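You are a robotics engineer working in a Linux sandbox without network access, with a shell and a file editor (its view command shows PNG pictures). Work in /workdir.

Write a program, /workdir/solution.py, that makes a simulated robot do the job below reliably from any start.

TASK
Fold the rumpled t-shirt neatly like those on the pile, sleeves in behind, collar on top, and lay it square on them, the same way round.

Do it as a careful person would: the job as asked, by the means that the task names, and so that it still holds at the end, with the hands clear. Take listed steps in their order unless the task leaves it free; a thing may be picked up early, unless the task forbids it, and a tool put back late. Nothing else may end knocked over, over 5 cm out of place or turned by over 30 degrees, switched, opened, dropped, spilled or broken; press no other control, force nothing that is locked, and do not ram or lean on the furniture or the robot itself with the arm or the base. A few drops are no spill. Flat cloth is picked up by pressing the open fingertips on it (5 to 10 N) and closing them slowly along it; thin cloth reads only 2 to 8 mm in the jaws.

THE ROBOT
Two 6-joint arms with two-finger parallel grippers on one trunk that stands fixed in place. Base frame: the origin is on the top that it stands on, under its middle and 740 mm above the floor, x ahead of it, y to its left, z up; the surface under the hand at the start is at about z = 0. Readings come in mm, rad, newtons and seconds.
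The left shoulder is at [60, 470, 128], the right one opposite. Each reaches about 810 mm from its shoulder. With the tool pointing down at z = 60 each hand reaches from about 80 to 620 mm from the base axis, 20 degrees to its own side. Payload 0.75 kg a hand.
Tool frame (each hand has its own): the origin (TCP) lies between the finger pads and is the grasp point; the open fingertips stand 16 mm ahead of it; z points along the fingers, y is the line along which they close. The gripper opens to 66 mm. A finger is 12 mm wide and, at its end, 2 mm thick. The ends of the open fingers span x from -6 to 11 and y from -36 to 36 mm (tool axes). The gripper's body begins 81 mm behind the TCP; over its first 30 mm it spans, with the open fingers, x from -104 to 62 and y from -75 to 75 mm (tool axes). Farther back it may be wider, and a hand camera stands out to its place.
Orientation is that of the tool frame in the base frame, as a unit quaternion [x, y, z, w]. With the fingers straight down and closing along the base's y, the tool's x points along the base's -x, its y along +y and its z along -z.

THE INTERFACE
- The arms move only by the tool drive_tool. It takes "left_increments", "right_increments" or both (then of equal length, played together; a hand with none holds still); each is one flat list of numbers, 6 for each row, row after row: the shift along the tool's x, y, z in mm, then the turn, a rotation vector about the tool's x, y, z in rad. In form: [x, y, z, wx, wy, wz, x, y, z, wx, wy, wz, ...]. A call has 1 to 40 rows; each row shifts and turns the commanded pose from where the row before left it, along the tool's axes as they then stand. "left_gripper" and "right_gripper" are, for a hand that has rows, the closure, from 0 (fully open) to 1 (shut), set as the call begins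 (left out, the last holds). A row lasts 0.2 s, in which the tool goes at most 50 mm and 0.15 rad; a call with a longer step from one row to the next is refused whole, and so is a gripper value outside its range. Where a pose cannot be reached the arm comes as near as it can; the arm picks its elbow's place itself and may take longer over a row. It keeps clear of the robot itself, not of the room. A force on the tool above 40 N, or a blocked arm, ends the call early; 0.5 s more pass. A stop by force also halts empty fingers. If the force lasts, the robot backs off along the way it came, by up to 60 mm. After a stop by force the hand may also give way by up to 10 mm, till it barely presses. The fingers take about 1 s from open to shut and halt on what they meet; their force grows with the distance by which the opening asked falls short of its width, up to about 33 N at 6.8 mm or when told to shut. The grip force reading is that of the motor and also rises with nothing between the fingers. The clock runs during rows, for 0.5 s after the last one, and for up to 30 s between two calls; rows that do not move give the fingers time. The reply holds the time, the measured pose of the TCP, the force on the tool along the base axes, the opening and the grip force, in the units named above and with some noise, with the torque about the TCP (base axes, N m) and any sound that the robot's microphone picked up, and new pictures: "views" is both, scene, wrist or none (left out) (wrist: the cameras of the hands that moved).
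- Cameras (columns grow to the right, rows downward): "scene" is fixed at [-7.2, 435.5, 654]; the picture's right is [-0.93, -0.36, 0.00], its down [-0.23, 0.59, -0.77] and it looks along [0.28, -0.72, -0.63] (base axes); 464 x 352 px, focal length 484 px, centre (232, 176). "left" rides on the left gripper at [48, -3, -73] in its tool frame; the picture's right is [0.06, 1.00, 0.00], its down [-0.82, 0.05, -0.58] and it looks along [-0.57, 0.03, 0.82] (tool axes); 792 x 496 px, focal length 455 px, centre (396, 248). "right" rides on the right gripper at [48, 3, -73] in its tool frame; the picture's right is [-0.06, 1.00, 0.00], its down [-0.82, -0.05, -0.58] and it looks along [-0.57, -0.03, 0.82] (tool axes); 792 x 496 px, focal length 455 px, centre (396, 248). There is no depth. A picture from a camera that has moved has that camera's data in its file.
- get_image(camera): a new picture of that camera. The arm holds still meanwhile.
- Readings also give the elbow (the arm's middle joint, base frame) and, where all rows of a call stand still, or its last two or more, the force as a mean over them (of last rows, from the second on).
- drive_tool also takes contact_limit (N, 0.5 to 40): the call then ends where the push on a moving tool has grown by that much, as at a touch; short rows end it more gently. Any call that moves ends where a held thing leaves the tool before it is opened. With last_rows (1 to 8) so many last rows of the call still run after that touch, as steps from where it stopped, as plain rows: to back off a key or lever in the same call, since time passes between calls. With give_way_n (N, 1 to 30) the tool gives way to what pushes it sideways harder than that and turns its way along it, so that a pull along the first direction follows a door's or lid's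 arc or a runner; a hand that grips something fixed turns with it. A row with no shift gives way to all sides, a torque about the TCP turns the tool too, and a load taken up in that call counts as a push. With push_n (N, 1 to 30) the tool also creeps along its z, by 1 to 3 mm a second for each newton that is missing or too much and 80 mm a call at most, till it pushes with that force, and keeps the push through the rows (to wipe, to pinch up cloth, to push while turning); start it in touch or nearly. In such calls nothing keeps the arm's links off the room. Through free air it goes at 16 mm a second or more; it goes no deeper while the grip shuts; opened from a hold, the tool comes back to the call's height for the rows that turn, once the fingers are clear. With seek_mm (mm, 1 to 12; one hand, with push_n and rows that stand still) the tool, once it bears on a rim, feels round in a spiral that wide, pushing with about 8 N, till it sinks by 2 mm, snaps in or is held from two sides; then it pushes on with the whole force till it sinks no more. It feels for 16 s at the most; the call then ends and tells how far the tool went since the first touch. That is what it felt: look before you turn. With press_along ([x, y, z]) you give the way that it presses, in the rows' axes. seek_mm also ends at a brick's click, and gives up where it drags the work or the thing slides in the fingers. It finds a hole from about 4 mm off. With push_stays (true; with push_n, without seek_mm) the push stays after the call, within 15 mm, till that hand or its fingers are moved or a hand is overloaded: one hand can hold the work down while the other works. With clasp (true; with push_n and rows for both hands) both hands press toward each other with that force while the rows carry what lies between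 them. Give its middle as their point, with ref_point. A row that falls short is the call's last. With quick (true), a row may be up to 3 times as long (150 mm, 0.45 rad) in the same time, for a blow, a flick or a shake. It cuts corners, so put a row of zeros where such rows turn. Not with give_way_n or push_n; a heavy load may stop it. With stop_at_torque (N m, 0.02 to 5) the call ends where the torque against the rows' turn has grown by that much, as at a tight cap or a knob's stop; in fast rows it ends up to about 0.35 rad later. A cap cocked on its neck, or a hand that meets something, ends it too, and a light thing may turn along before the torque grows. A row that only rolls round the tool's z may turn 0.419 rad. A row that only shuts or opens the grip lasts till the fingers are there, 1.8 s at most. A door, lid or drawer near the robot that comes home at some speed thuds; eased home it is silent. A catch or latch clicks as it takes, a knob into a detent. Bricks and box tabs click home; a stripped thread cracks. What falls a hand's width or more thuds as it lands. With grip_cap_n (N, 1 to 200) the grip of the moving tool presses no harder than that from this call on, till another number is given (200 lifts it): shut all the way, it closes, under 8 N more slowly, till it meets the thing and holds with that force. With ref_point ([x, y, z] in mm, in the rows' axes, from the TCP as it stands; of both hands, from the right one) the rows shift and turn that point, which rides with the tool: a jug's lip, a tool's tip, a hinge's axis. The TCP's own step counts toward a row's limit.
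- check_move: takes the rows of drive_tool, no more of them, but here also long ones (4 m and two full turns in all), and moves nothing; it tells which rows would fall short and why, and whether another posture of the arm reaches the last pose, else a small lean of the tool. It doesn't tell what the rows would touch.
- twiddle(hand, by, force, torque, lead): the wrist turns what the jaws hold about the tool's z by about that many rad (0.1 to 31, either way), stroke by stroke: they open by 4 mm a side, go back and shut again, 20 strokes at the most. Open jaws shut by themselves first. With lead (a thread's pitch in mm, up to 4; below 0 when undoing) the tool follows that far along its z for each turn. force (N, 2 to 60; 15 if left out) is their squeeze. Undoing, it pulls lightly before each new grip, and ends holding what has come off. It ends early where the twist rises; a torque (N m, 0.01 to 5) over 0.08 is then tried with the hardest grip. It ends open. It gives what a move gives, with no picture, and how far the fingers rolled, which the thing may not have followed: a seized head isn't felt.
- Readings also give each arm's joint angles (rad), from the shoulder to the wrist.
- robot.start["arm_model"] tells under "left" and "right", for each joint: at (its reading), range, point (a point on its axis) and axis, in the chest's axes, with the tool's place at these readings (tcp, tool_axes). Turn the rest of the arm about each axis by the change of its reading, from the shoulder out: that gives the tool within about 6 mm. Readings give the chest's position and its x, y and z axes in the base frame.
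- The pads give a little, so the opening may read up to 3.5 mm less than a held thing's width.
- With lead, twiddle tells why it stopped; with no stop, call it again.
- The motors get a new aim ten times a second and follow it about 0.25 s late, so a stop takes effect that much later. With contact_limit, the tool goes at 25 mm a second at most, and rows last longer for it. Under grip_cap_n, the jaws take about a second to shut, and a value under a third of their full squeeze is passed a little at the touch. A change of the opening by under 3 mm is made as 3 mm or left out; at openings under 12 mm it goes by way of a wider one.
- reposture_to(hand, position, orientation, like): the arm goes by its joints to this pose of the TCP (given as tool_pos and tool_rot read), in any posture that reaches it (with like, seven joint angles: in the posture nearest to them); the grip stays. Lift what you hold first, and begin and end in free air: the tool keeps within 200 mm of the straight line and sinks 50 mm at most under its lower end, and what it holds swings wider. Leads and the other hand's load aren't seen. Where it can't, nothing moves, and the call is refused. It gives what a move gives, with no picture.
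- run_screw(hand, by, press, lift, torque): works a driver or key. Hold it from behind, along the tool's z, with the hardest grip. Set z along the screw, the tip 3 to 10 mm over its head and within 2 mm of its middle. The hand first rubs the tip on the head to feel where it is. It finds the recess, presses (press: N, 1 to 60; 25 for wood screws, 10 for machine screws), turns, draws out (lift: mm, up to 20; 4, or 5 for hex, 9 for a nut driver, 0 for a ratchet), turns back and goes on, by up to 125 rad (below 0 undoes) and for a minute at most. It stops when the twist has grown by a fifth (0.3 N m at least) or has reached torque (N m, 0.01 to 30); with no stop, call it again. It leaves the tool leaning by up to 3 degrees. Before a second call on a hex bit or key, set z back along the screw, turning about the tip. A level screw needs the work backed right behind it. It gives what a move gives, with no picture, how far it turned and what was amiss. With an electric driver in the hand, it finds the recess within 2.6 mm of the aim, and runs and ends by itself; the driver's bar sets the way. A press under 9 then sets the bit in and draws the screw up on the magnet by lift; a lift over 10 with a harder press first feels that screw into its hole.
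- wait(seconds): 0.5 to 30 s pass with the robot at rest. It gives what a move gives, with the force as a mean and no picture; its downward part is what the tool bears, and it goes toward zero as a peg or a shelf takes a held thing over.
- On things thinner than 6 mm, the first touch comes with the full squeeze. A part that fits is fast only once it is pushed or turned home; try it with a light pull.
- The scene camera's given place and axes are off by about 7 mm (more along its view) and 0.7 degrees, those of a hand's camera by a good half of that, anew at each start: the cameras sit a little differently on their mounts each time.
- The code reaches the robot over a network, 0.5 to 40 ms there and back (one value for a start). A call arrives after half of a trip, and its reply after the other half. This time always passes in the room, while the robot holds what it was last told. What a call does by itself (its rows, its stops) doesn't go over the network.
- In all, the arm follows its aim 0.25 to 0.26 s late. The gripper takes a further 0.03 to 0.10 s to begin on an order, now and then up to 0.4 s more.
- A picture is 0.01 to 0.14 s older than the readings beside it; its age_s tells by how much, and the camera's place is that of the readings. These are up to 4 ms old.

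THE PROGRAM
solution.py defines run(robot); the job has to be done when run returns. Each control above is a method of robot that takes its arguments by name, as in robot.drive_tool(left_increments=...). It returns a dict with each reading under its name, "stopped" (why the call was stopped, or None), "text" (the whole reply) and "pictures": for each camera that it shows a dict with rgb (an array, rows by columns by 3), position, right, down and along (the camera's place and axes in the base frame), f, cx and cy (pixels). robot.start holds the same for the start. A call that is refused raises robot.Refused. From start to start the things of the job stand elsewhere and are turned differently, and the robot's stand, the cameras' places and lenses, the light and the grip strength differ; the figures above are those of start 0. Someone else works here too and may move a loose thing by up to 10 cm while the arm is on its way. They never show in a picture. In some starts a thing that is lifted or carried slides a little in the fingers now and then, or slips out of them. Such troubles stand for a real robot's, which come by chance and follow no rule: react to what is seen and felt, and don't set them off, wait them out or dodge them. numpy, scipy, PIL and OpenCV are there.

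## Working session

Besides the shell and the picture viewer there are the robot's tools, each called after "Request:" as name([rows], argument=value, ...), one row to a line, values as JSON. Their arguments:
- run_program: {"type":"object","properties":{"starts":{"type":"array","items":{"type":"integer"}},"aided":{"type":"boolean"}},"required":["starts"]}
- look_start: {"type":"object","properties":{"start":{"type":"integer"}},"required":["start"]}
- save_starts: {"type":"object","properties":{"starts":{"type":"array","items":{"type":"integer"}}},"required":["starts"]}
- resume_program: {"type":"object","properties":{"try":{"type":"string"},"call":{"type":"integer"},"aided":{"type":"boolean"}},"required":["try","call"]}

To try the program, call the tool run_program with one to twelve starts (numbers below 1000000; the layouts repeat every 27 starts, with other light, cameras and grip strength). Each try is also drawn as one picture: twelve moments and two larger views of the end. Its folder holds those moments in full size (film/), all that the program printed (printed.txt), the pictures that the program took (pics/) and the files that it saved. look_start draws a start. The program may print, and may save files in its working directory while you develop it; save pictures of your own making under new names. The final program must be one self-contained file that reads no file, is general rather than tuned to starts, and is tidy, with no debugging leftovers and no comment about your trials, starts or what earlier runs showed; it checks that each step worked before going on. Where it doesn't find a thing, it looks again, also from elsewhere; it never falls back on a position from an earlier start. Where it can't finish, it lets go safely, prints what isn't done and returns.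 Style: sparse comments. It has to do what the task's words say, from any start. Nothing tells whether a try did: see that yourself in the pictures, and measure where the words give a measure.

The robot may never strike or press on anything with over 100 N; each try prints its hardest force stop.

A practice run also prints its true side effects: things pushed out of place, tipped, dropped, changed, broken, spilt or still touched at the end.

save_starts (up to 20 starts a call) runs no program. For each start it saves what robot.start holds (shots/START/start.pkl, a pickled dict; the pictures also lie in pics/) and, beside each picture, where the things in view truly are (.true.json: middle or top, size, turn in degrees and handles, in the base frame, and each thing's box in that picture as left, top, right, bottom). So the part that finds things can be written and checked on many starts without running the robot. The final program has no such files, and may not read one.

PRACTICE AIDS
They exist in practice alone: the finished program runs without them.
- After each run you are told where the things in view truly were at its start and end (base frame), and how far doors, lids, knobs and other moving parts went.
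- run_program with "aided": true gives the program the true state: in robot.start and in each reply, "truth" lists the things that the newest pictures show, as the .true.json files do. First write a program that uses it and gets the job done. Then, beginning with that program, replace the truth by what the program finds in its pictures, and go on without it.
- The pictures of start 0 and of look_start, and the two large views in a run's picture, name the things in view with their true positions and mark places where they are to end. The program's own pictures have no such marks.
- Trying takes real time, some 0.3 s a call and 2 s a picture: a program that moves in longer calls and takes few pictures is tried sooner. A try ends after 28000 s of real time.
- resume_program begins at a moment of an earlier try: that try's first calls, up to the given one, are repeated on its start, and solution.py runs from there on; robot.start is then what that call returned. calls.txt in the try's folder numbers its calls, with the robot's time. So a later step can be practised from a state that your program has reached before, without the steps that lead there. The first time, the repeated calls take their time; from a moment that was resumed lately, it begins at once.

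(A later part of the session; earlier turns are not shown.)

```bash
cd /workdir && cat src/job.py
```

```text
class Job(Hands):
    """The shirt is spread, folded at both sides, turned, folded across and laid on the pile."""

    ATTEMPTS = 5

    def __init__(self, robot):
        super().__init__(robot)
        self.slack, self.stacked = 1.0, False

    def check(self, error, tolerance, trouble):
        log('check', trouble, np.round(error, 2), tolerance, 'FAILS' * bool(np.abs(error).max() > tolerance))
        expect(np.abs(error).max() <= tolerance * self.slack, trouble)

    def clear_of_pile(self, near, far):
        """The least y at which the table is free between two values of x."""
        edge = along_edges(self.pile.corners(15), 20)
        return max([-200.0, *edge[(edge[:, 0] > near) & (edge[:, 0] < far), 1]])

    def fetch(self, xy, z=0.0):
        """Brings the shirt to the middle of the table with one hand."""
        def way(arm):
            start, end = arm.bearing(xy), arm.bearing((380, 170))
            return self.plan({arm: [mark(xy, z, start), mark(xy, 400, start), mark((320, 110), 380, end),
                                    mark((380, 170), 60, end)]})

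        steps = first_possible(way, sorted(self.arms, key=lambda arm: np.linalg.norm(xy - arm.shoulder[:2])))
        self.park()
        return self.handle(steps)

    def draw_out(self, mask, scores):
        """Lifts the shirt by a tip and trails it out; its far tip is then a corner, and both are laid down taut."""
        left, right = self.arms

        def trail(score):
            xy, ridge = tip_toward(mask, score, 20)
            turn = wrap(1.2 - ridge)
            dump('tip', self.views, mask, [xy], [self.pile.corners()])
            return self.plan({left: [mark(place, z, ridge + share * turn) for place, z, share in (
                (xy, 0, 0), (xy, 190, 0), ((320, 100), 570, 0.3), ((255, 10), 545, 0.5), ((262, 30), 490, 0.6),
                ((365, 290), 240, 1), ((460, 535), 35, 1))]})

        try:
            steps = first_possible(trail, scores)
        except Trouble:
            return self.fetch(GRID.reshape(-1, 2)[np.argmax(depth_in(mask))])
        self.travel({right: self.overhead(right, np.array([350.0, -300.0]), 480)})
        if not (self.pinch(steps[0]) and self.carry(steps[1:])):
            return self.set_down()
        self.views = self.shoot({right: self.overhead(right, np.array([310, 180]))})
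        mask, held = self.shirt(), left.mark()
        if mask is None:
            return self.set_down()
        xy, ridge = tip_toward(mask, lambda edge: np.linalg.norm(edge - held[:2], axis=1))
        span, turn = min(np.linalg.norm(xy - held[:2]) + 25, 490), wrap(-QUARTER - ridge)
        dump('laid', self.views, mask, [xy, held]); log('span', span)
        ways = {left: [held], right: [mark(xy, 0, ridge)]}
        for x, y, z, slew in ((320, 200, 185, -0.2), (270, 150, 385, -0.25), (240, 160, 295, -0.3),
                              (360, 190, 155, -0.15), (470, 210, 12, 0)):
            half = ray(QUARTER + slew) * span / 2
            ways[left].append(mark((x, y) + half, z, held[3] + 0.3 + slew))
            ways[right].append(mark((x, y) - half, z, ridge + turn + slew))
        return self.handle(self.plan(ways))

    def lay_flat(self, grips, across, span, seam, way, lean=0.0):
        """Steps that hang the shirt from its top and its hem and draw it down on the table, collar to the left.

        The grips lie so far across from the shirt's middle line; way is the sense along x in which it is drawn."""
        turn, drop = wrap(QUARTER - seam), across[0] + 245
        centre = min(410.0, self.wall - across[0] - 35) if way > 0 else self.wall - 305
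        y = max(15.0, self.clear_of_pile(centre - 160, centre + 160) + 30)

        def swung(far):
            ways = {arm: [mark(xy, 0, seam), mark(xy, 120, seam)] for arm, xy in zip(self.arms, grips)}
            for x, z, share in ((-60, drop + 10, 0.5), (-far, drop, -0.5), (97 - far, drop - 85, 0.2),
                                (across[0] - 35, 32, 0.8), (across[0], 7, 1)):
                lead, back = share * (across[0] - across[1]), (-way * lean * (z < 40), 0)
                upper = (centre + way * x, y + math.sqrt(span ** 2 - lead ** 2))
                ways[self.left].append(mark(upper, z, seam + turn, back))
                ways[self.right].append(mark((centre + way * (x - lead), y), z, seam + turn, back))
            log('lay flat', np.round(across), span, turn, way, far)
            return self.plan(ways)

        self.reachable({arm: mark(xy, 0, seam) for arm, xy in zip(self.arms, grips)})
        return first_possible(swung, [far for far in (272, 255, 235, 210) if centre - way * far > 80])

    def hang_by_cuff(self, side):
        """Steps that lay the shirt out on its back by a cuff and the hem's corner below it."""
        hem, cuff, seam, out = side
        grips = cuff - 14 * out - 13 * seam, hem - 13 * out + 15 * seam
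        dump('side', self.views, None, grips)
        span = np.clip(np.linalg.norm(grips[0] - grips[1]) + 12, 290, 305)
        way = np.sign(out @ normal(seam)) * (-1 if self.print is None else 1)
        return self.lay_flat(grips, (221, 142), span, heading(seam), way)

    def hang_by_shoulder(self, shirt, side):
        """Steps that lay the shirt out smooth on its back by a shoulder and the hem's corner below it."""
        out = side * normal(shirt.axis)
        grips = (shirt.on_edge(side * SHOULDER, side * COLLAR, 12) - 22 * shirt.axis - 4 * out,
                 shirt.on_edge(side * HEM, -side * HEM, 22) + 16 * shirt.axis)
        dump('shoulder', self.views, None, grips, [shirt.corners])
        return self.lay_flat(grips, (120, 133), 358, heading(shirt.axis), side * (-1 if self.print is None else 1))

    def spread(self, mask):
        """Gets the shirt to lie flat on its back, collar to the left."""
        drawn = 0
        for _ in range(16):
            shirt, front_up = Shirt(mask), self.print is not None
            log('shirt', *np.round([shirt.cover, shirt.misfit, shirt.length, shirt.width(HEM), heading(shirt.axis), shirt.strain[[COLLAR, -COLLAR, SHOULDER, HEM]].max()], 2), front_up, shirt.has_sleeve(1), shirt.has_sleeve(-1))
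            dump('look', self.views, mask, [], [shirt.corners] if shirt.cover > 0.7 else [])
            if front_up and shirt.is_flat() and shirt.axis[1] > 0.8:
                return shirt
            sides = find_sides(mask) if shirt.cover > 0.45 else []
            doubt = {k: shirt.strain[k * HEM] + 0.5 * shirt.strain[k * SHOULDER] - 60 * shirt.has_sleeve(k)
                     + 12 * k * front_up for k in (1, -1)}
            holds = [(self.hang_by_shoulder, shirt, side) for side in sorted(doubt, key=doubt.get) if shirt.is_open()]
            holds += [(self.hang_by_cuff, side) for side in sorted(sides, key=lambda side: side[3][0])]
            try:
                self.handle(first_possible(lambda hold: hold[0](*hold[1:]), holds))
                drawn = 0
            except Trouble:
                self.set_down()
                with contextlib.suppress(Trouble):
                    self.draw_out(mask, tip_scores(mask, [side[1] for side in sides], drawn))
                self.set_down()
                drawn += 1
            mask = self.find()
        raise Trouble("the shirt does not lie flat")

    def fold_first(self, shirt):
        """Lifts the shirt along the far side's fold, so that this side drops behind, and lays it down on its front."""
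        upper, lower = self.pile.width / 2 + 4, self.pile.width / 2 - 3
        shoulder = shirt.on_edge(COLLAR, SHOULDER, (upper - HALF[-1, 0]) * 1.17) - 22 * shirt.axis
        hem = shirt.on_edge(HEM, -HEM, HALF[0, 0] - lower) + 16 * shirt.axis
        dump('line', self.views, shirt.mask, [shoulder, hem], [shirt.corners]); log('line', np.linalg.norm(shoulder - hem))
        steps = self.lay_flat((shoulder, hem), (upper, lower), 376, heading(shoulder - hem), -1, 0.5)
        expect(self.handle(steps), "the shirt slipped while its first side was folded")

    def fold_second(self, mask):
        """Lays the other side over the back, by its cuff and its hem's corner."""
        expect(self.print is None, "the shirt did not turn on to its front")
        edge, points, axis = outline(mask), GRID[mask], ray(QUARTER)
        for _ in range(2):
            along, across = points @ axis, points @ normal(axis)
            rows = np.array([(a, across[np.abs(along - a) < 5].min())
                             for a in np.linspace(along.min() + 40, along.max() - 70, 12)])
            slope, crease = np.polyfit(*rows.T, 1)
            out, axis = normal(axis), unit(axis + slope * normal(axis))
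        cuff = edge[np.argmax(edge @ (out + 0.35 * axis))] - 11 * out - 17 * axis
        hem = edge[np.argmax(edge @ (out - axis))] - 12 * out + 15 * axis
        ways, flaps = {}, []
        for arm, xy, less, end, up in ((self.left, cuff, 11, 36, 0), (self.right, hem, 8, 27, 8)):
            flap = xy @ out - (crease + slope * xy @ axis) - (self.pile.width - less)
            ways[arm] = [mark(xy - (flap - 16) * (1 - math.cos(s)) * out + up * s / math.pi * axis,
                              0.68 * flap * math.sin(s) + end * math.sqrt(s / math.pi), heading(axis),
                              0.75 * s / math.pi * out) for s in np.linspace(0, math.pi, 7)]
            flaps.append(flap)
            log('flap', arm.name, flap)
        dump('half', self.views, mask, [cuff, hem, ways[self.left][-1], ways[self.right][-1]])
        self.check(rows[:, 1] - slope * rows[:, 0] - crease, 10, "the first fold is crooked")
        self.check(flaps[0] - (HALF[CUFF - 1, 0] - self.pile.width / 2 + 4), 28, "the second sleeve does not lie flat")
        self.check(flaps[1] - (HALF[0, 0] - self.pile.width / 2 - 12), 22, "the hem does not lie flat")
        expect(self.handle(self.plan(ways), 32, 24), "the shirt slipped while its second side was folded")

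    def strip_place(self):
        """Where both hands can reach both ends of the shirt once its sides are folded in."""
        strip = Slab((min(335.0, self.wall - 280), 100.0), 2.85, LENGTH, self.pile.width)
        while self.pile.outside(along_edges(strip.corners(), 12)).min() < 40:
            strip.centre[1] += 5
        return strip

    def turn_strip(self, mask, strip, place):
        """Slides the strip round by its two ends."""
        local = strip.local(GRID[mask])
        spine = local[np.abs(local[:, 1]) < 7, 0]
        ways = {}
        for arm, along, pull in ((self.left, spine.max() - 15, -4), (self.right, spine.min() + 15, 4)):
            ways[arm] = [mark(strip.place(along), 0, strip.yaw + QUARTER)]
            for share, z in ((0, 22), (0.25, 24), (0.5, 24), (0.75, 24), (1, 22), (1, 10)):
                slab = Slab(strip.centre + share * (place.centre - strip.centre),
                            strip.yaw + share * wrap(place.yaw - strip.yaw), 0, 0)
                ways[arm].append(mark(slab.place(along + pull), z, slab.yaw + QUARTER))
        dump('strip', self.views, mask, [way[0] for way in ways.values()], [strip.corners()], z=10.0)
        self.handle(self.plan(ways), 36, 30)

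    def align_strip(self):
        """Checks the strip and turns it till its hem points ahead; returns its mask and rectangle."""
        area, place = Slab((self.wall - 290, 210.0), QUARTER, 500, 300, 10.0), self.strip_place()
        for _ in range(4):
            mask = self.find(area)
            axis = np.linalg.eigh(np.cov(GRID[mask].T))[1][:, 1]
            strip, widths = find_strip(mask, axis * np.sign(axis @ ray((QUARTER + place.yaw) / 2)))
            log('strip', strip.length, strip.width, strip.yaw, strip.centre, np.round(widths).astype(int).tolist())
            self.check(strip.length - LENGTH, 22, "the folded sides are bunched up")
            self.check(widths - (self.pile.width - 8), 26, "the sides are not folded straight")
            if abs(wrap(strip.yaw - place.yaw)) < 0.2 and np.linalg.norm(strip.centre - place.centre) < 35:
                return mask, strip
            self.turn_strip(mask, strip, place)
            area = Slab(place.centre, place.yaw, 490, 260, 10.0)
        raise Trouble("the shirt cannot be turned")

    def edges(self, mask, slab, along, inset):
        """How far to the left of the slab's middle line each hand takes the edge on its own side."""
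        local = slab.local(GRID[mask])
        row = local[np.abs(local[:, 0] - along) < 10, 1]
        sides = np.percentile(row, 99.5) - inset, np.percentile(row, 0.5) + inset
        return dict(zip(self.arms, sides if math.cos(slab.yaw) > 0 else sides[::-1]))

    def fold_across(self, mask, strip):
        """Takes the shoulders by both edges and turns them over on to the hem."""
        draw = VARY('draw', (0, 14)); pull = VARY('pull', (0, 4))
        start, end, ways = strip.length / 2 - 55, 5 - strip.length / 2, {}
        sides = self.edges(mask, strip, start, 12 - draw / 2)
        middle = np.mean(list(sides.values()))
        for arm, across in sides.items():
            inwards = arm.side * ray(strip.yaw + QUARTER)
            ways[arm] = [mark(strip.place(start, across), 6, strip.yaw, 0.2 * inwards)]
            for share in np.linspace(0, 1, 10)[1:]:
                s = share * math.pi
                xy = strip.place(start + (end - start) * (1 - math.cos(s)) / 2, across - share * middle)
                z = 0.4 * (start - end) * math.sin(s) + 12 + 26 * share
                ways[arm].append(mark(xy, z, strip.yaw + arm.side * s, 0.75 * inwards))
        dump('turned', self.views, mask, [way[k] for way in ways.values() for k in (0, -1)], [strip.corners()], z=10.0)
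        steps = self.plan(ways)
        expect(self.pinch(steps[0], 42, 10, draw), "the shoulders cannot be pinched")
        steps = self.as_held(steps, pull)
        half = len(steps) * 2 // 3
        expect(self.carry(steps[:half], 30) and self.carry(steps[half:], 25), "the shirt slipped while it was folded across")
        log('at', *[np.round(arm.tips() - steps[-1][arm][:3]) for arm in self.arms])
        self.release(32)

    def stack(self, mask, packet, under, hem):
        """Takes the packet by both edges at the shoulders, all layers together, and lays it on the pile."""
        pile, draw, pull = self.pile, VARY('draw', (0, 14)), VARY('pull', (0, 4))
        along = min(packet.length / 2 - 55, packet.local(hem)[0] - 22)
        outer, lower = self.edges(mask, packet, along, 0), self.edges(under, packet, along, 0)
        sides = {arm: arm.side * (min(arm.side * outer[arm], arm.side * lower[arm]) - 11 + draw / 2) for arm in self.arms}
        high = pile.top + 175

        def held(slab, along, z, lean=0.7):
            return {arm: mark(slab.place(along, sides[arm]), z, slab.yaw, -arm.side * lean * ray(slab.yaw + QUARTER))
                    for arm in self.arms}

        first = first_possible(self.reachable, [held(pile, k - packet.length / 2, high) for k in range(24, 100, 12)])
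        last = first_possible(self.reachable, [held(pile, along - k, pile.top + 32) for k in range(0, 60, 8)])
        start, end = (pile.local(step[self.left][:2])[0] for step in (first, last))
        midway = Slab((packet.centre + pile.centre) / 2, (packet.yaw + pile.yaw) / 2, 0, 0)
        path = [held(packet, along, 8, 0.15), held(packet, along - 3, 50, 0.5), held(packet, along - 20, 100),
                held(packet, along - 80, high), held(midway, 0, high), first, held(pile, start + 15, pile.top + 125),
                held(pile, end - 22, pile.top + 72), held(pile, end + 3, pile.top + 50), last]
        dump('packet', self.views, mask, list(path[0].values()), [packet.corners(), outline(under)], z=20.0)
        log('along', along, 'outer', *outer.values(), 'lower', *lower.values()); log('lay from', start, 'to', end)
        steps = self.plan({arm: [step[arm] for step in path] for arm in self.arms})
        expect(self.pinch(steps[0], 48, 10, draw), "the folded shirt cannot be pinched")
        steps = self.as_held(steps, pull)
        lift = min(i for i, step in enumerate(steps) if step[self.left][2] > 99) + 1
        over = max(i for i, step in enumerate(steps) if step[self.left][2] > high - 1) + 1
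        for part, speed in ((steps[:lift], 25), (steps[lift:over], 35), (steps[over:], 22)):
            expect(self.carry(part, speed, views='scene'), "the folded shirt slipped on its way to the pile")
            log('at', *[np.round(arm.tips() - part[-1][arm][:3]) for arm in self.arms])
        self.release(40)
        self.stacked = True

    def inspect(self, before, packet, patch):
        """Checks the shirt on the pile by its print, and by what it adds to the pile's outline."""
        pile = self.pile
        after = self.look(Slab(pile.centre, pile.yaw, 300, 300, pile.top))
        dump('done', after, None, [], [pile.corners()], z=pile.top + 18)
        log('pile', pile.centre, pile.yaw, pile.length, pile.width, pile.top)
        laid = find_print(after, self.wall, pile.centre)
        expect(laid and laid.top > pile.top + 8, "the shirt does not lie on the pile")
        shown = [footprint(views, pile.top + 12, self.wall) for views in (before, after)]
        added = grown(grown(shown[1] & ~shown[0], -1), 1) & filled(pile.corners(120))
        local = pile.local(GRID[added | filled(pile.corners())])
        over = np.r_[local.max(0), -local.min(0)] - np.tile((pile.length / 2, pile.width / 2), 2)
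        log('print', pile.local(laid.centre), packet.local(patch.centre), wrap(2 * (laid.yaw - pile.yaw)) / 2, wrap(2 * (patch.yaw - packet.yaw)) / 2, laid.top, patch.top)
        self.check(pile.local(laid.centre) - packet.local(patch.centre), 22, "the shirt lies off the pile's middle")
        self.check(wrap(2 * (laid.yaw - pile.yaw)) / 2, 0.16, "the shirt lies askew on the pile")
        self.check(over, 24, "the shirt hangs over the pile's edge")

    def fold(self, mask):
        shirt = self.spread(mask)
        self.locate_pile()
        self.fold_first(shirt)
        self.fold_second(self.find())
        under, strip = self.align_strip()
        self.fold_across(under, strip)
        before = self.locate_pile()
        mask = self.find(Slab(strip.place(-125), strip.yaw, 290, 260, 20.0))
        packet, widths = find_strip(mask, -ray(strip.yaw))
        patch = find_print(self.views, self.wall, packet.centre)
        log('packet', packet.length, packet.width, packet.yaw, np.round(widths).astype(int).tolist())
        expect(self.print is not None and patch, "the shirt's front is not on top")
        self.check(packet.length - self.pile.length - 5, 22, "the folded shirt has not the pile's length")
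        self.check(widths - self.pile.width - 5, 25, "the folded shirt has not the pile's width")
        self.check(packet.local(patch.centre)[1], 18, "the collar is not in the middle")
        self.stack(mask, packet, under, strip.place(-strip.length / 2))
        self.inspect(before, packet, patch)

    def run(self):
        self.survey()
        for attempt in range(self.ATTEMPTS):
            self.slack = (1.0, 1.0, 1.15, 1.3, 3.0)[attempt] * SLACK
            try:
                if self.stacked:
                    self.stacked = not self.fetch(self.pile.place(40), self.pile.top + 15)
                    expect(not self.stacked, "the shirt cannot be taken off the pile")
                mask = self.shirt() if attempt == 0 else None
                return self.fold(self.find() if mask is None else mask)
            except (Trouble, self.robot.Refused, ValueError) as error:
                log('TROUBLE', repr(error), _tb.format_exc() if not isinstance(error, Trouble) else '')
                trouble = error
                self.set_down()
        raise trouble
```

```bash
cd /workdir && cat src/vision.py
```

```text
CELL = 2.0
ORIGIN = np.array([-40.0, -560.0])
SHAPE = (345, 610)
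GRID = np.stack(np.meshgrid(*[ORIGIN[k] + CELL * np.arange(SHAPE[k]) for k in (0, 1)], indexing="ij"), -1)


def disc(radius):
    return cv2.getStructuringElement(cv2.MORPH_ELLIPSE, (2 * int(radius) + 1,) * 2)


def grown(mask, radius):
    change = cv2.dilate if radius > 0 else cv2.erode
    return change(mask.astype(np.uint8), disc(abs(radius))) > 0


def blobs(mask, least=1):
    """The connected parts of a mask, the largest first."""
    _, labels, stats, _ = cv2.connectedComponentsWithStats(mask.astype(np.uint8))
    areas = stats[1:, cv2.CC_STAT_AREA]
    return [labels == k + 1 for k in np.argsort(-areas) if areas[k] >= least]


def outline(mask):
    contour = max(cv2.findContours(mask.astype(np.uint8), cv2.RETR_EXTERNAL, cv2.CHAIN_APPROX_NONE)[0], key=len)
    return ORIGIN + CELL * contour[:, 0, ::-1]


def filled(points):
    mask = np.zeros(SHAPE, np.uint8)
    cells = (np.asarray(points) - ORIGIN) / CELL
    cv2.fillPoly(mask, [np.round(cells[:, ::-1] * 16).astype(np.int32)], 1, shift=4)
    return mask > 0


def hull_of(mask):
    return filled(cv2.convexHull(GRID[mask].astype(np.float32))[:, 0])


def inward(mask, xy):
    """The way from a point toward the cloth around it."""
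    near = GRID[mask & (np.linalg.norm(GRID - xy, axis=2) < 50)]
    return unit(near.mean(0) - xy) if len(near) else np.zeros(2)


def sample(field, points):
    cells = (np.asarray(points, float) - ORIGIN) / CELL
    return ndimage.map_coordinates(field.astype(np.float32), np.moveaxis(np.atleast_2d(cells), -1, 0),
                                   order=1, mode="nearest")


def depth_in(mask):
    """Distance from the mask's edge in mm, positive inside."""
    inside, outside = (cv2.distanceTransform(m.astype(np.uint8), cv2.DIST_L2, 5) for m in (mask, ~mask))
    return CELL * np.where(mask, inside - 0.5, 0.5 - outside)


class View:
    """A picture with its camera, its pixels sorted into table, cloth and print."""

    def __init__(self, picture, arm=None):
        self.rgb = np.ascontiguousarray(picture["rgb"])
        self.f, self.centre = picture["f"], np.array([picture["cx"], picture["cy"]], float)
        self.told = (np.array(picture["position"], float),
                     np.column_stack([picture["right"], picture["down"], picture["along"]]).astype(float))
        self.arm = arm
        if arm:
            p, R = arm.reading
            self.q = arm.joints(p, R)
            self.mount = (R.T @ (self.told[0] - p), R.T @ self.told[1])
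        self.aim(arm.error if arm else np.zeros(6))
        self.sort()

    def aim(self, error):
        shift, turn = error[-6:-3], Rot.from_rotvec(error[-3:]).as_matrix()
        if self.arm:
            p, R = self.arm.pose(self.q + error[:6])
            self.place, self.axes = p + R @ (self.mount[0] + shift), R @ turn @ self.mount[1]
        else:
            self.place, self.axes = self.told[0] + shift, turn @ self.told[1]

    def sort(self):
        r, g, b = np.moveaxis(np.log(cv2.GaussianBlur(self.rgb.astype(np.float32), (0, 0), 1.0) + 6), -1, 0)
        warm, green, light = r - b, g - (r + b) / 2, np.exp(np.maximum(np.maximum(r, g), b))
        free = ~self.arm.fingers if self.arm and self.arm.fingers is not None else np.ones(r.shape, bool)
        self.cloth = free & (warm > 0.55) & (r - g > 0.12) & (green > -0.08) & (light > 62)
        vivid = free & ((green > 0.3) & (warm < 0.2) | (green < -0.3) & (warm < 0.7)) & (light > 70)
        self.print = grown(grown(vivid, -2), 2)
        self.table = free & (warm < -0.12) & (light > 45) & ~self.print

    def pixels(self, points):
        d = (np.asarray(points, float) - self.place) @ self.axes
        return self.centre + self.f * d[..., :2] / np.maximum(d[..., 2:], 1e-3)

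    def ground(self, pixels, z=0.0):
        pixels = np.asarray(pixels, float)
        d = np.concatenate([(pixels - self.centre) / self.f, np.ones(pixels.shape[:-1] + (1,))], -1) @ self.axes.T
        return (self.place + d * ((z - self.place[2]) / d[..., 2:]))[..., :2]

    def plan(self, image, z=0.0):
        """The image as it would lie on the level z, on the grid."""
        lens = np.array([[self.f, 0, self.centre[0] - 0.5], [0, self.f, self.centre[1] - 0.5], [0, 0, 1]])
        cells = np.column_stack([[0, CELL, 0], [CELL, 0, 0], at(ORIGIN, z) - self.place])
        out = cv2.warpPerspective(image.astype(np.float32), lens @ self.axes.T @ cells, SHAPE[::-1],
                                  flags=cv2.INTER_LINEAR | cv2.WARP_INVERSE_MAP)
        return out > 0.5 if image.dtype == bool else out

    def specks(self):
        """Marks on the table: rows of x, y, pixel column, pixel row and colour."""
        bare = grown(grown(self.table, 5), -9) & ~grown(ndimage.binary_fill_holes(grown(self.cloth, 6)), 2)
        weight = self.plan(bare).astype(np.float32)
        blur = max(0.5, 0.3 * CELL * self.f / self.place[2])
        tone = np.log(self.plan(cv2.GaussianBlur(self.rgb, (0, 0), blur)) + 8) * weight[..., None]
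        fine, coarse = (cv2.GaussianBlur(tone, (0, 0), s) / (cv2.GaussianBlur(weight, (0, 0), s)[..., None] + 1e-4)
                        for s in (0.8, 3.0))
        detail = (fine - coarse) * weight[..., None]
        size = np.linalg.norm(detail, axis=2)
        grain = cv2.GaussianBlur(np.minimum(size, 0.06), (0, 0), 9) / (cv2.GaussianBlur(weight, (0, 0), 9) + 1e-4)
        peaks = (size == ndimage.maximum_filter(size, 5)) & (size > np.maximum(4 * grain, 0.04)) & grown(weight, -2)
        found = []
        for i, j in sorted(zip(*np.nonzero(peaks[3:-3, 3:-3])), key=lambda c: -size[c[0] + 3, c[1] + 3]):
            colour, peak = unit(detail[i + 3, j + 3]), size[i + 3, j + 3]
            spot = np.maximum(detail[i:i + 7, j:j + 7] @ colour / peak - 0.4, 0)
            if max(spot[[0, -1]].max(), spot[:, [0, -1]].max()) < 0.1:
                xy = ORIGIN + CELL * (np.array([i, j]) + ndimage.center_of_mass(spot))
                found.append([*xy, *self.pixels(at(xy, 0)), *colour])
        return np.array(found[:60]).reshape(-1, 7)


def same_specks(a, b):
    """Index pairs of the specks that a small shift and turn lay on each other."""
    za, zb = a[:, 0] + 1j * a[:, 1], b[:, 0] + 1j * b[:, 1]
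    i, j = np.nonzero((np.abs(za[:, None] - zb) < 95) & (a[:, 4:] @ b[:, 4:].T > 0.85))
    best = np.zeros(len(i), bool)
    for k in range(len(i)):
        da, db = za[i] - za[i[k]], zb[j] - zb[j[k]]
        turns = db[k:] / (da[k:] + 1e-9)
        turns = turns[(np.abs(da[k:]) > 30) & (np.abs(da[k:]) < 250) & (np.abs(turns - 1) < 0.2)]
        if len(turns):
            fits = np.abs(turns[:, None] * da - db) < 2.5 + 0.015 * np.abs(da)
            best = max(best, fits[np.argmax(fits.sum(1))], key=np.sum)
    i, j = i[best], j[best]
    return (i, j) if min(len(set(i)), len(set(j))) >= 6 else (i[:0], j[:0])


def calibrate(views, arms):
    """Finds the errors of the joints and cameras that make the views agree; returns the agreeing specks of each arm."""
    marks = [view.specks() for view in views]
    links = [(m, n, marks[m][i, 2:4], marks[n][j, 2:4]) for m in range(len(views)) for n in range(m)
             for i, j in [same_specks(marks[m], marks[n])] if len(i)]
    if not links:
        return [0] * len(arms)
    hand = np.r_[np.radians([1, 0.7, 0.7, 2.5, 2, 2]), [3.0] * 3, np.radians([0.35] * 3)]
    spread = np.r_[hand, hand, [5.0] * 3, np.radians([0.5] * 3)]
    part = {arms[0]: slice(0, 12), arms[1]: slice(12, 24), None: slice(24, 30)}

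    def gaps(x):
        for view in views:
            view.aim((x * spread)[part[view.arm]])
        return np.concatenate([views[m].ground(a) - views[n].ground(b) for m, n, a, b in links])

    def misfit(x, scale):
        apart = gaps(x)
        square = (apart ** 2).sum(1, keepdims=True) + 1e-9
        return np.r_[(apart * np.sqrt(np.log1p(square / scale ** 2) / square)).ravel(), x]

    x = np.zeros(30)
    for scale in (12.0, 4.0, 1.5):
        x = optimize.least_squares(misfit, x, args=(scale,), max_nfev=12).x
    agree = np.linalg.norm(gaps(x), axis=1) < 3
    for arm in arms:
        arm.correct((x * spread)[part[arm]])
    return [int((agree & np.concatenate([[arm in (views[m].arm, views[n].arm)] * len(a) for m, n, a, _ in links])).sum())
            for arm in arms]


def find_fingers(views):
    """The pixels of a hand's camera that its open fingers hide."""
    light = np.max([cv2.GaussianBlur(view.rgb[..., 2], (0, 0), 2) for view in views], axis=0)
    hidden = ~np.any([view.table & (view.rgb[..., 2] > 70) for view in views], axis=0) & (light < 110)
    hidden[:hidden.shape[0] // 6] = False
    return grown(grown(grown(hidden, -3), 18), -11)


def footprint(views, z=4.0, wall=1e3):
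    """Where some view sees cloth on the level z, and none the table."""
    cloth = np.any([view.plan(view.cloth | view.print, z) for view in views], axis=0)
    table = np.any([view.plan(view.table, z) for view in views], axis=0)
    mask = grown(grown(cloth & ~table & (GRID[..., 0] < wall), 2), -2)
    return grown(grown(ndimage.binary_fill_holes(mask), -1), 1)


def find_wall(views):
    """How far ahead the table ends."""
    table = np.any([view.plan(view.table) for view in views], axis=0)
    return float(np.percentile(np.where(table, GRID[..., 0], 0).max(0)[130:480], 40))


class Slab:
    """A flat rectangle: its middle, the heading of its collar end, its length, width and height."""

    def __init__(self, centre, yaw, length, width, top=0.0):
        self.centre, self.yaw, self.length, self.width, self.top = np.array(centre), yaw, length, width, top

    def place(self, along, across=0.0):
        return self.centre + along * ray(self.yaw) + across * ray(self.yaw + QUARTER)

    def local(self, points):
        return (np.asarray(points) - self.centre) @ rz(self.yaw)[:2, :2]

    def outside(self, points):
        return np.linalg.norm(np.maximum(np.abs(self.local(points)) - (self.length / 2, self.width / 2), 0), axis=-1)

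    def corners(self, margin=0.0):
        return np.array([self.place(a * (self.length / 2 + margin), b * (self.width / 2 + margin))
                         for a, b in ((1, 1), (1, -1), (-1, -1), (-1, 1))])


def fit_slab(mask, seed, yaw):
    """The rectangle that the edges of the mask around the seed follow."""
    slab = Slab(seed, yaw, 120.0, 120.0)
    steps = np.arange(0.0, 220.0)

    def reach(starts, way):
        inside = sample(mask, np.array(starts)[:, None] + steps[:, None] * ray(slab.yaw + way)) > 0.5
        return np.argmin(inside, axis=1)

    for _ in range(4):
        along = np.linspace(-0.38, 0.3, 25) * slab.length
        left, right = (reach([slab.place(a) for a in along], way) for way in (QUARTER, -QUARTER))
        pairs = [(i, j) for i in range(25) for j in range(i + 8, 25)]
        slope = np.median([(edge[j] - edge[i]) / (along[j] - along[i]) for edge in (left, -right) for i, j in pairs])
        starts = [slab.place(0, c) for c in np.linspace(-0.35, 0.35, 25) * slab.width]
        ahead, behind = np.percentile(reach(starts, 0), 85), np.percentile(reach(starts, math.pi), 70)
        left, right = np.median(left - slope * along), np.median(right + slope * along)
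        slab = Slab(slab.place((ahead - behind) / 2, (left - right) / 2), slab.yaw + math.atan(slope),
                    ahead + behind, left + right)
    return slab


def find_print(views, wall, near=None, top=None):
    """The print nearest to a place, or else the largest, as a slab; its parallax gives its height if none is given."""
    def marks(z):
        return np.sum([view.plan(view.print, z) for view in views], axis=0) * (GRID[..., 0] < wall - 10)

    parts = blobs(grown(grown(marks(top or 45.0) > 0, 14), -14), 600)
    if near is not None:
        parts = sorted(parts, key=lambda part: np.linalg.norm(GRID[part].mean(0) - near))
    if not parts:
        return None
    area = grown(parts[0], 12)
    levels = np.arange(10.0, 126.0, 3.0)
    top = top or float(max(levels, key=lambda z: (marks(z)[area] ** 2).sum() / (marks(z)[area].sum() + 1)))
    middle, (a, b), angle = cv2.minAreaRect(GRID[(marks(top) > 0) & area].astype(np.float32))
    return Slab(middle, math.radians(angle) + (QUARTER if a > b else 0.0), min(a, b), max(a, b), top)


def find_pile(views, wall, near=None, top=None):
    """The top shirt of the pile; its print lies nearer to the fold than to the collar."""
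    patch = find_print(views, wall, near, top)
    if patch is None:
        return None
    mask = footprint(views, patch.top, wall) | filled(patch.corners())
    slab = fit_slab(mask, patch.centre, patch.yaw)
    if slab.local(patch.centre)[0] > 0:
        slab = fit_slab(mask, patch.centre, patch.yaw + math.pi)
    slab.yaw, slab.top = wrap(slab.yaw), patch.top
    return slab if 0.45 < slab.length / LENGTH < 0.6 and 0.7 < slab.width / slab.length < 0.95 else None


def tip_toward(mask, score, inset=18.0):
    """A grip point just inside the outline's best-scoring point, and the heading in which that tip points."""
    edge = outline(mask)
    tip = edge[np.argmax(ndimage.gaussian_filter1d(score(edge), 2, mode="wrap"))]
    points = GRID[mask]
    way = unit(tip - points[np.linalg.norm(points - tip, axis=1) < 45].mean(0))
    return tip - inset * way, heading(way)
```

```bash
cd /workdir && cat src/shape.py src/debug.py; cat tools/mkres.py; cat tools/lg.sh; ls runs | tail -30; ls tools
```

```text
# Half of a flat t-shirt as (across, along from the hem): hem, armpit, cuff's corners, shoulder, collar's corner.
HALF = np.array([(155, 0), (160, 250), (195, 240), (235, 318), (135, 378), (57, 425)], float)
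SLEEVELESS = np.array([(155, 0), (140, 250), (137, 290), (133, 335), (128, 382), (57, 425)], float)
PATTERNS = [np.vstack([[(0, 0)], right, [(0, 410)], left[::-1] * (-1, 1)])
            for right, left in ((HALF, HALF), (HALF, SLEEVELESS), (SLEEVELESS, HALF))]
LENGTH = HALF[-1, 1]
HEM, ARMPIT, UNDERARM, CUFF, SHOULDER, COLLAR, NECK = range(1, 8)


def normal(v):
    """The vector turned a quarter to the right."""
    return np.array([v[1], -v[0]])


def along_edges(corners, count):
    shares = (np.arange(count) / count)[None, :, None]
    return (corners[:, None] * (1 - shares) + np.roll(corners, -1, 0)[:, None] * shares).reshape(-1, 2)


def distance_to(points, corners):
    edges = np.roll(corners, -1, 0) - corners
    d = points[:, None] - corners
    share = np.clip((d * edges).sum(2) / ((edges ** 2).sum(1) + 1e-9), 0, 1)
    return np.linalg.norm(d - share[..., None] * edges, axis=2).min(1)


class Shirt:
    """The pattern laid on an outline, first as it is, then bent to follow it."""

    def __init__(self, mask):
        depth, edge, middle = depth_in(mask), outline(mask)[::5], GRID[mask].mean(0)
        self.mask = mask

        def placed(pose, pattern):
            return pose[:2] + (pattern - (0, 205)) @ rz(math.pi / 2 - pose[2])[:2, :2]

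        def gaps(corners):
            return np.r_[sample(depth, along_edges(corners, 6)), distance_to(edge, corners)]

        starts = sorted(((np.r_[middle, a], pattern) for a in np.arange(0, 6.28, 0.2) for pattern in PATTERNS),
                        key=lambda start: np.abs(gaps(placed(*start))).mean())
        fits = [(optimize.least_squares(lambda pose: gaps(placed(pose, pattern)), pose, loss="soft_l1", f_scale=5,
                                        x_scale=(1, 1, 0.005), max_nfev=15), pattern) for pose, pattern in starts[:6]]
        rigid, self.pattern = min(fits, key=lambda fit: fit[0].cost)
        self.ideal = placed(rigid.x, self.pattern)
        self.cover = mask.sum() * CELL ** 2 / cv2.contourArea(self.pattern.astype(np.float32))

        def bent(x):
            shift = x.reshape(-1, 2)
            return np.r_[gaps(self.ideal + shift), 0.1 * x, 0.3 * (shift - np.roll(shift, 1, 0)).ravel()]

        x = optimize.least_squares(bent, np.zeros(self.pattern.size), loss="soft_l1", f_scale=5, max_nfev=15).x
        self.corners = self.ideal + x.reshape(-1, 2)
        self.misfit = float(np.sqrt((gaps(self.corners) ** 2).mean()))
        self.strain = np.linalg.norm(x.reshape(-1, 2), axis=1)
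        self.hem = (self.corners[HEM] + self.corners[-HEM]) / 2
        self.top = (self.corners[COLLAR] + self.corners[-COLLAR]) / 2
        self.axis = unit(self.top - self.hem)
        self.length = float(np.linalg.norm(self.top - self.hem))

    def has_sleeve(self, side):
        return abs(self.pattern[side * CUFF, 0]) > HALF[0, 0]

    def is_open(self):
        return self.cover > 0.78 and self.misfit < 14 and self.strain[[COLLAR, -COLLAR, HEM, -HEM]].mean() < 45

    def is_flat(self):
        """Smooth and true, but for a sleeve on the near side that may lie beneath."""
        true = self.strain[[COLLAR, -COLLAR, SHOULDER, HEM]].max() < (22 if self.has_sleeve(-1) else 35)
        return true and self.has_sleeve(1) and self.cover > 0.93 and self.misfit < 4 and self.length > 0.97 * LENGTH

    def on_edge(self, corner, toward, distance):
        """The point of the outline that lies so far from one corner toward another."""
        xy, edge = self.corners[corner] + distance * unit(self.corners[toward] - self.corners[corner]), outline(self.mask)
        return edge[np.argmin(np.linalg.norm(edge - xy, axis=1))]

    def width(self, k):
        return float(np.linalg.norm(self.corners[k] - self.corners[-k]))


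def find_sides(mask):
    """Side seams in the outline, the best first: hem corner, cuff's corner, heading of the seam, outward way."""
    edge = outline(mask)
    hull = np.sort(cv2.convexHull(edge.astype(np.float32), returnPoints=False).ravel())
    found = []
    for first, last in zip(hull, np.r_[hull[1:], hull[0] + len(edge)]):
        for start, end, way in ((first, last, 1), (last, first, -1)):
            run = edge[np.arange(start - 60 * way, end + 90 * way, way) % len(edge)]
            bay = run[60:-89]
            if len(bay) < 40:
                continue
            chord = unit(bay[-1] - bay[0])
            depth = np.abs((bay - bay[0]) @ normal(chord))
            notch = int(np.argmax(depth))
            seam = unit(bay[notch] - bay[0])
            out = normal(seam) * np.sign(normal(seam) @ chord)
            before = run[:60 + notch // 2]
            hem = before[np.argmax(before @ (0.8 * out - seam))]
            after = run[60 + notch:]
            cuff = after[np.argmax(after @ (out + 0.35 * seam))]
            length, sleeve = np.linalg.norm(bay[notch] - hem), cuff - bay[notch]
            crooked = np.abs((bay[:notch + 1] - hem) @ normal(unit(bay[notch] - hem))).max()
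            error = np.array([(length - 230) / 60, (sleeve @ out - 72) / 38, (sleeve @ seam - 62) / 48, crooked / 30])
            if depth[notch] > 35 and np.abs(error).max() < 1:
                found.append((np.linalg.norm(error), hem, cuff, unit(bay[notch] - hem), out))
    return [side[1:] for side in sorted(found, key=lambda side: side[0])]


def tip_scores(mask, cuffs, drawn):
    """Scores for the outline's points, each for one tip to try; a shirt drawn out in vain is taken another way."""
    middle = GRID[mask].mean(0)
    nearest = [lambda edge, cuff=cuff: -np.linalg.norm(edge - cuff, axis=1) for cuff in cuffs]
    farthest = [lambda edge: np.linalg.norm(edge - middle, axis=1) + 0.2 * (edge - middle) @ ray(-0.7)]
    outermost = [lambda edge, way=way: edge @ ray(way) for way in (math.pi + 0.4 * math.sin(drawn - 1), QUARTER, 0.0)]
    return nearest * (drawn % 3 < 2) + farthest * (drawn % 2 == 0) + outermost


def find_strip(mask, axis):
    """The rectangle of a shirt whose sides are folded in, and its widths from the far end to the collar."""
    points = GRID[mask]
    for _ in range(4):
        along, across = points @ axis, points @ normal(axis)
        rows = np.array([(a, row.min(), row.max()) for a in np.linspace(along.min() + 30, along.max() - 55, 14)
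                         for row in [across[np.abs(along - a) < 5]]])
        turned, axis = axis, unit(axis + np.polyfit(rows[:, 0], rows[:, 1:].mean(1), 1)[0] * normal(axis))
    middle, widths = np.median(rows[:, 1:].mean(1)), rows[:, 2] - rows[:, 1] + CELL
    width = float(np.median(widths))
    start = np.median([along[np.abs(across - middle - c) < 5].min() for c in np.linspace(-0.3, 0.3, 7) * width])
    end = np.percentile(along, 99.8)
    return Slab(turned * (start + end) / 2 + normal(turned) * middle, heading(turned), end - start, width), widths


import time as _time, traceback as _tb
SLACK = 1.6
_log = []; _now = [0.0]; _V = [0]; _chosen = {}
def log(*a):
    line = f'[{_now[0]:.0f}] ' + ' '.join(str(round(float(x), 2)) if isinstance(x, (float, np.floating)) else str(x) for x in a)
    open('log.txt', 'a').write(line + '\n')
def VARY(name, options):
    if name not in _chosen:
        k = _V[0]
        for n in _chosen.values(): k //= n[1]
        _chosen[name] = (options[k % len(options)], len(options)); log('VARY', name, _chosen[name][0])
    return _chosen[name][0]
class TimeUp(BaseException): pass
class Logged:
    CAP = 420
    def __init__(self, robot):
        self.r = robot; self.start = robot.start; self.Refused = robot.Refused; self.n = 0; self.truth = robot.start.get('truth')
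    def __getattr__(self, name):
        f = getattr(self.r, name)
        def g(**kw):
            if _now[0] > self.CAP: raise TimeUp()
            r = f(**kw); self.n += 1; _now[0] = r.get('t', _now[0])
            extra = {k[:12]: v for k, v in r.items() if 'reach' in k or 'sound' in k or 'heard' in k}
            if name == 'drive_tool':
                s = ''
                for h in ('left', 'right'):
                    if h + '_increments' in kw:
                        n = len(kw[h + '_increments']) // 6
                        s += f" {h[0].upper()}{np.round(r[h + '_tool_pos']).astype(int).tolist()} w{r[h + '_gripper_width']} Fz{r[h + '_force'][2]}"
                log(f"{'!!' if r['stopped'] or extra else '  '}#{self.n} n{n}{s}", r['stopped'] or '', extra or '')
            for t in r.get('truth') or []:
                if 'own_corners' in t: log('    truth', [[int(v) for v in c] for c in t['own_corners']], 'neck', t['neck'], 'open', t['lies_open'], 'top', t['top_z'], {k: v for k, v in t.items() if k not in ('name', 'centre', 'top_z', 'own_corners', 'lies_open', 'neck', 'box')} or '')
            return r
        return g
_later = []
def dump(*a, **kw):
    _later.append((a, kw))
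def _dump(k0, name, views, mask=None, pts=(), polys=(), z=4.0):
    acc = np.zeros(SHAPE + (3,), np.float32); w = np.zeros(SHAPE, np.float32)
    for v in views:
        ok = np.ones(v.rgb.shape[:2], bool) if not v.arm or v.arm.fingers is None else ~v.arm.fingers
        k = v.plan(ok, z) * (0.02 + 0.98 * v.plan(v.cloth | v.table | v.print, z)) * (1 if v.arm else 0.05)
        k = k / (1 + (np.linalg.norm(GRID - v.place[:2], axis=2) / 150) ** 4)
        acc += v.plan(v.rgb, z) * k[..., None]; w += k
    im = np.ascontiguousarray((acc / (w[..., None] + 1e-9))[..., ::-1].astype(np.uint8))
    c = lambda p: tuple(int(round(x)) for x in ((np.asarray(p)[:2] - ORIGIN) / CELL)[::-1])
    if mask is not None: im[grown(mask, 1) & ~mask] = (0, 255, 0)
    for poly in polys: cv2.polylines(im, [np.array([c(p) for p in poly])], True, (255, 255, 255), 1)
    for p in pts: cv2.circle(im, c(p), 2, (255, 0, 0), -1)
    for x in range(0, 700, 100):
        for y in range(-500, 700, 100): cv2.circle(im, c((x, y)), 1, (255, 255, 255) if x and y else (0, 255, 255), -1)
    cv2.imwrite(f'd{k0:02d}_{name}.png', im[::-1, ::-1])
    if mask is not None: cv2.imwrite(f'm{k0:02d}_{name}.png', mask.astype(np.uint8) * 255)
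def flush():
    for k, (a, kw) in enumerate(_later): _dump(k, *a, **kw)
def layout(robot):
    key = {0: [336, 113, 230, 314, -164, 268], 1: [272, 318, 353, 395, -470, 204], 2: [323, 266, 279, 352, -46, 228], 3: [375, 335, 231, 289, -20, 229], 4: [329, 259, 230, 288, -38, 274], 5: [342, 96, 229, 265, -119, 285], 6: [287, 427, 261, 396, -469, 204], 7: [327, 385, 293, 396, -470, 204], 8: [362, 331, 232, 290, -16, 228], 9: [333, 122, 229, 310, -171, 230], 10: [305, 327, 298, 289, -21, 229], 11: [343, 87, 229, 315, -161, 230], 12: [382, 284, 231, 350, -54, 228], 13: [300, 292, 323, 351, -46, 228], 14: [262, 327, 349, 396, -469, 205], 15: [360, 381, 302, 396, -470, 204], 16: [272, 228, 309, 290, -16, 228], 17: [396, 383, 282, 288, -26, 229], 18: [291, 301, 339, 290, -9, 228], 19: [292, 443, 312, 396, -470, 204], 20: [345, 83, 229, 313, -166, 230], 21: [290, 302, 334, 350, -58, 228], 22: [296, 340, 308, 396, -470, 205], 23: [299, 293, 314, 287, -46, 273], 24: [337, 315, 282, 290, -5, 228], 25: [321, 373, 337, 396, -470, 205], 26: [340, 100, 229, 323, -145, 230]}
    p = np.r_[robot.start['left_tool_pos'], robot.start['right_tool_pos']]
    return min(key, key=lambda k: np.linalg.norm(p - key[k]))
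import pickle as _pk
_states = {}
_take = Rig.play
def _play(self, *a, **kw):
    r = _take(self, *a, **kw)
    _states[self.robot.n] = {arm.name: (arm.p, arm.R) for arm in self.arms}
    return r
Rig.play = _play
def save(job):
    _pk.dump(dict(states=_states, arms={arm.name: (arm.error, None if arm.fingers is None else np.packbits(arm.fingers)) for arm in job.arms}, wall=job.wall, pile=job.pile and vars(job.pile),
                  start={k: job.robot.start[k] for k in ('arm_model', 'chest position')}, V=_V[0]), open('state.pkl', 'wb'))
def run(robot):
    _V[0] = layout(robot); log('layout', _V[0])
    job = Job(Logged(robot))
    try: job.run(); log('DONE'); job.park()
    except BaseException as e: log('ENDED', _tb.format_exc()); print('ended', type(e).__name__, e)
    finally: save(job); flush()
"""mkres.py STAGEFILE try:call ... : solution.py that goes on from those moments"""
import sys,pickle,base64,zlib,re,subprocess,numpy as np
S={}
for a in sys.argv[2:]:
    t,c=a.split(':'); c=int(c); st=pickle.load(open(f'/workdir/runs/{t}/state.pkl','rb'))
    line=[l for l in open(f'/workdir/runs/{t}/calls.txt') if l.split()[0]==str(c)][0]
    st['states']=st['states'].get(c); st['t']=float(line.split()[1]); st['n']=c; st['name']=t
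    S[a]=st
def plain(o):
    if isinstance(o,np.ndarray): return ('arr',str(o.dtype),o.shape,o.tobytes())
    if isinstance(o,np.generic): return o.item()
    if isinstance(o,dict): return {k:plain(v) for k,v in o.items()}
    if isinstance(o,(list,tuple)): return [plain(v) for v in o]
    return o
blob=base64.b64encode(zlib.compress(pickle.dumps(plain(S)))).decode()
open('/tmp/res.py','w').write(f'''
import base64 as _b64, zlib as _z
def _un(o):
    if isinstance(o, tuple): return np.frombuffer(o[3], o[1]).reshape(o[2]).copy()
    if isinstance(o, dict): return {{k: _un(v) for k, v in o.items()}}
    if isinstance(o, list): return [_un(v) for v in o]
    return o
_S = _un(_pk.loads(_z.decompress(_b64.b64decode("{blob}"))))
def _VIEW(robot, arm):
    return robot.start['pictures'].get(arm.name) or robot.get_image(camera=arm.name)['pictures'][arm.name]
def run(robot):
    k, st = min(enumerate(_S.values()), key=lambda e: abs(e[1]['t'] - robot.start['t']) + np.linalg.norm(e[1]['states']['left'][0] - robot.start['left_tool_pos']) / 200)
    lg = Logged(robot); lg.start = dict(robot.start, **st['start']); lg.n = st['n']; _now[0] = st['t']; lg.CAP = st['t'] + 200
    _V[0] = k; log('resumed', st['name'], st['n'], k)
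    job = Job(lg); job.wall = job.left.wall = job.right.wall = st['wall']; job.note_pile(Slab(**st['pile']))
    for arm in job.arms:
        arm.error, f = st['arms'][arm.name]; arm.fingers = np.unpackbits(f)[:496 * 792].reshape(496, 792) > 0
        arm.read(robot.start); arm.p, arm.R = st['states'][arm.name][:2]
        arm.view = View(_VIEW(robot, arm), arm); arm.blind = grown(np.pad(arm.fingers[1:-1, 1:-1], 1, constant_values=True), 12)
    try: stage(job, k)
    except BaseException as e: log('ENDED', _tb.format_exc()); print('ended', type(e).__name__, e)
    finally: save(job); flush()
''')
subprocess.run(['/workdir/mk.sh']+[f'src/{n}.py' for n in ('motion','vision','shape','hands','job','debug')]+[sys.argv[1],'/tmp/res.py'])
#!/bin/bash
# lg.sh RUN starts... : the log without plain moves; X = more things to leave out (regex)
r=$1; shift
for s in "$@"; do echo "== $s"; grep -v -e '\]   #' -e 'truth' -e '^ ' -e '^$' -e '\] layout' -e 'Traceback' /workdir/runs/${r}_start$s/log.txt | grep -E -v "\] (${X:-touch|shut|unseen|lay flat|line|span|flap|pile again|VARY})" | awk '!/\] check/ || /FAILS/' | sed -e 's/; the commanded pose is now the measured one//' -e 's/(the readings are from after the stop)//' -e 's/np.float64//g' -e 's/array//g' -e 's/  */ /g' | cut -c1-${W:-190}; done
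022_start8
022_start9
023_start12
023_start13
023_start14
023_start15
023_start16
023_start17
023_start18
023_start19
023_start20
023_start21
023_start22
023_start23
024_start1
025_start1
026_start1
027_start1
028_start24
028_start25
028_start26
028_start81
028_start82
028_start83
028_start84
028_start86
028_start88
028_start89
028_start91
028_start96
cal0.py
cal1.py
cal2.py
cal3.py
crease.py
dry.py
fake.py
fit_base.py
fit_base2.py
fit_hand.py
fit_self.py
heap.py
lg.sh
mkres.py
pp.py
replay.py
resid.py
scan_strip.py
sheet.py
sheet2.py
shorts.py
show.py
t_cal.py
t_pile.py
t_print.py
t_shape.py
t_sides.py
tl2.py
tloc.py
top.py
vw.py
```

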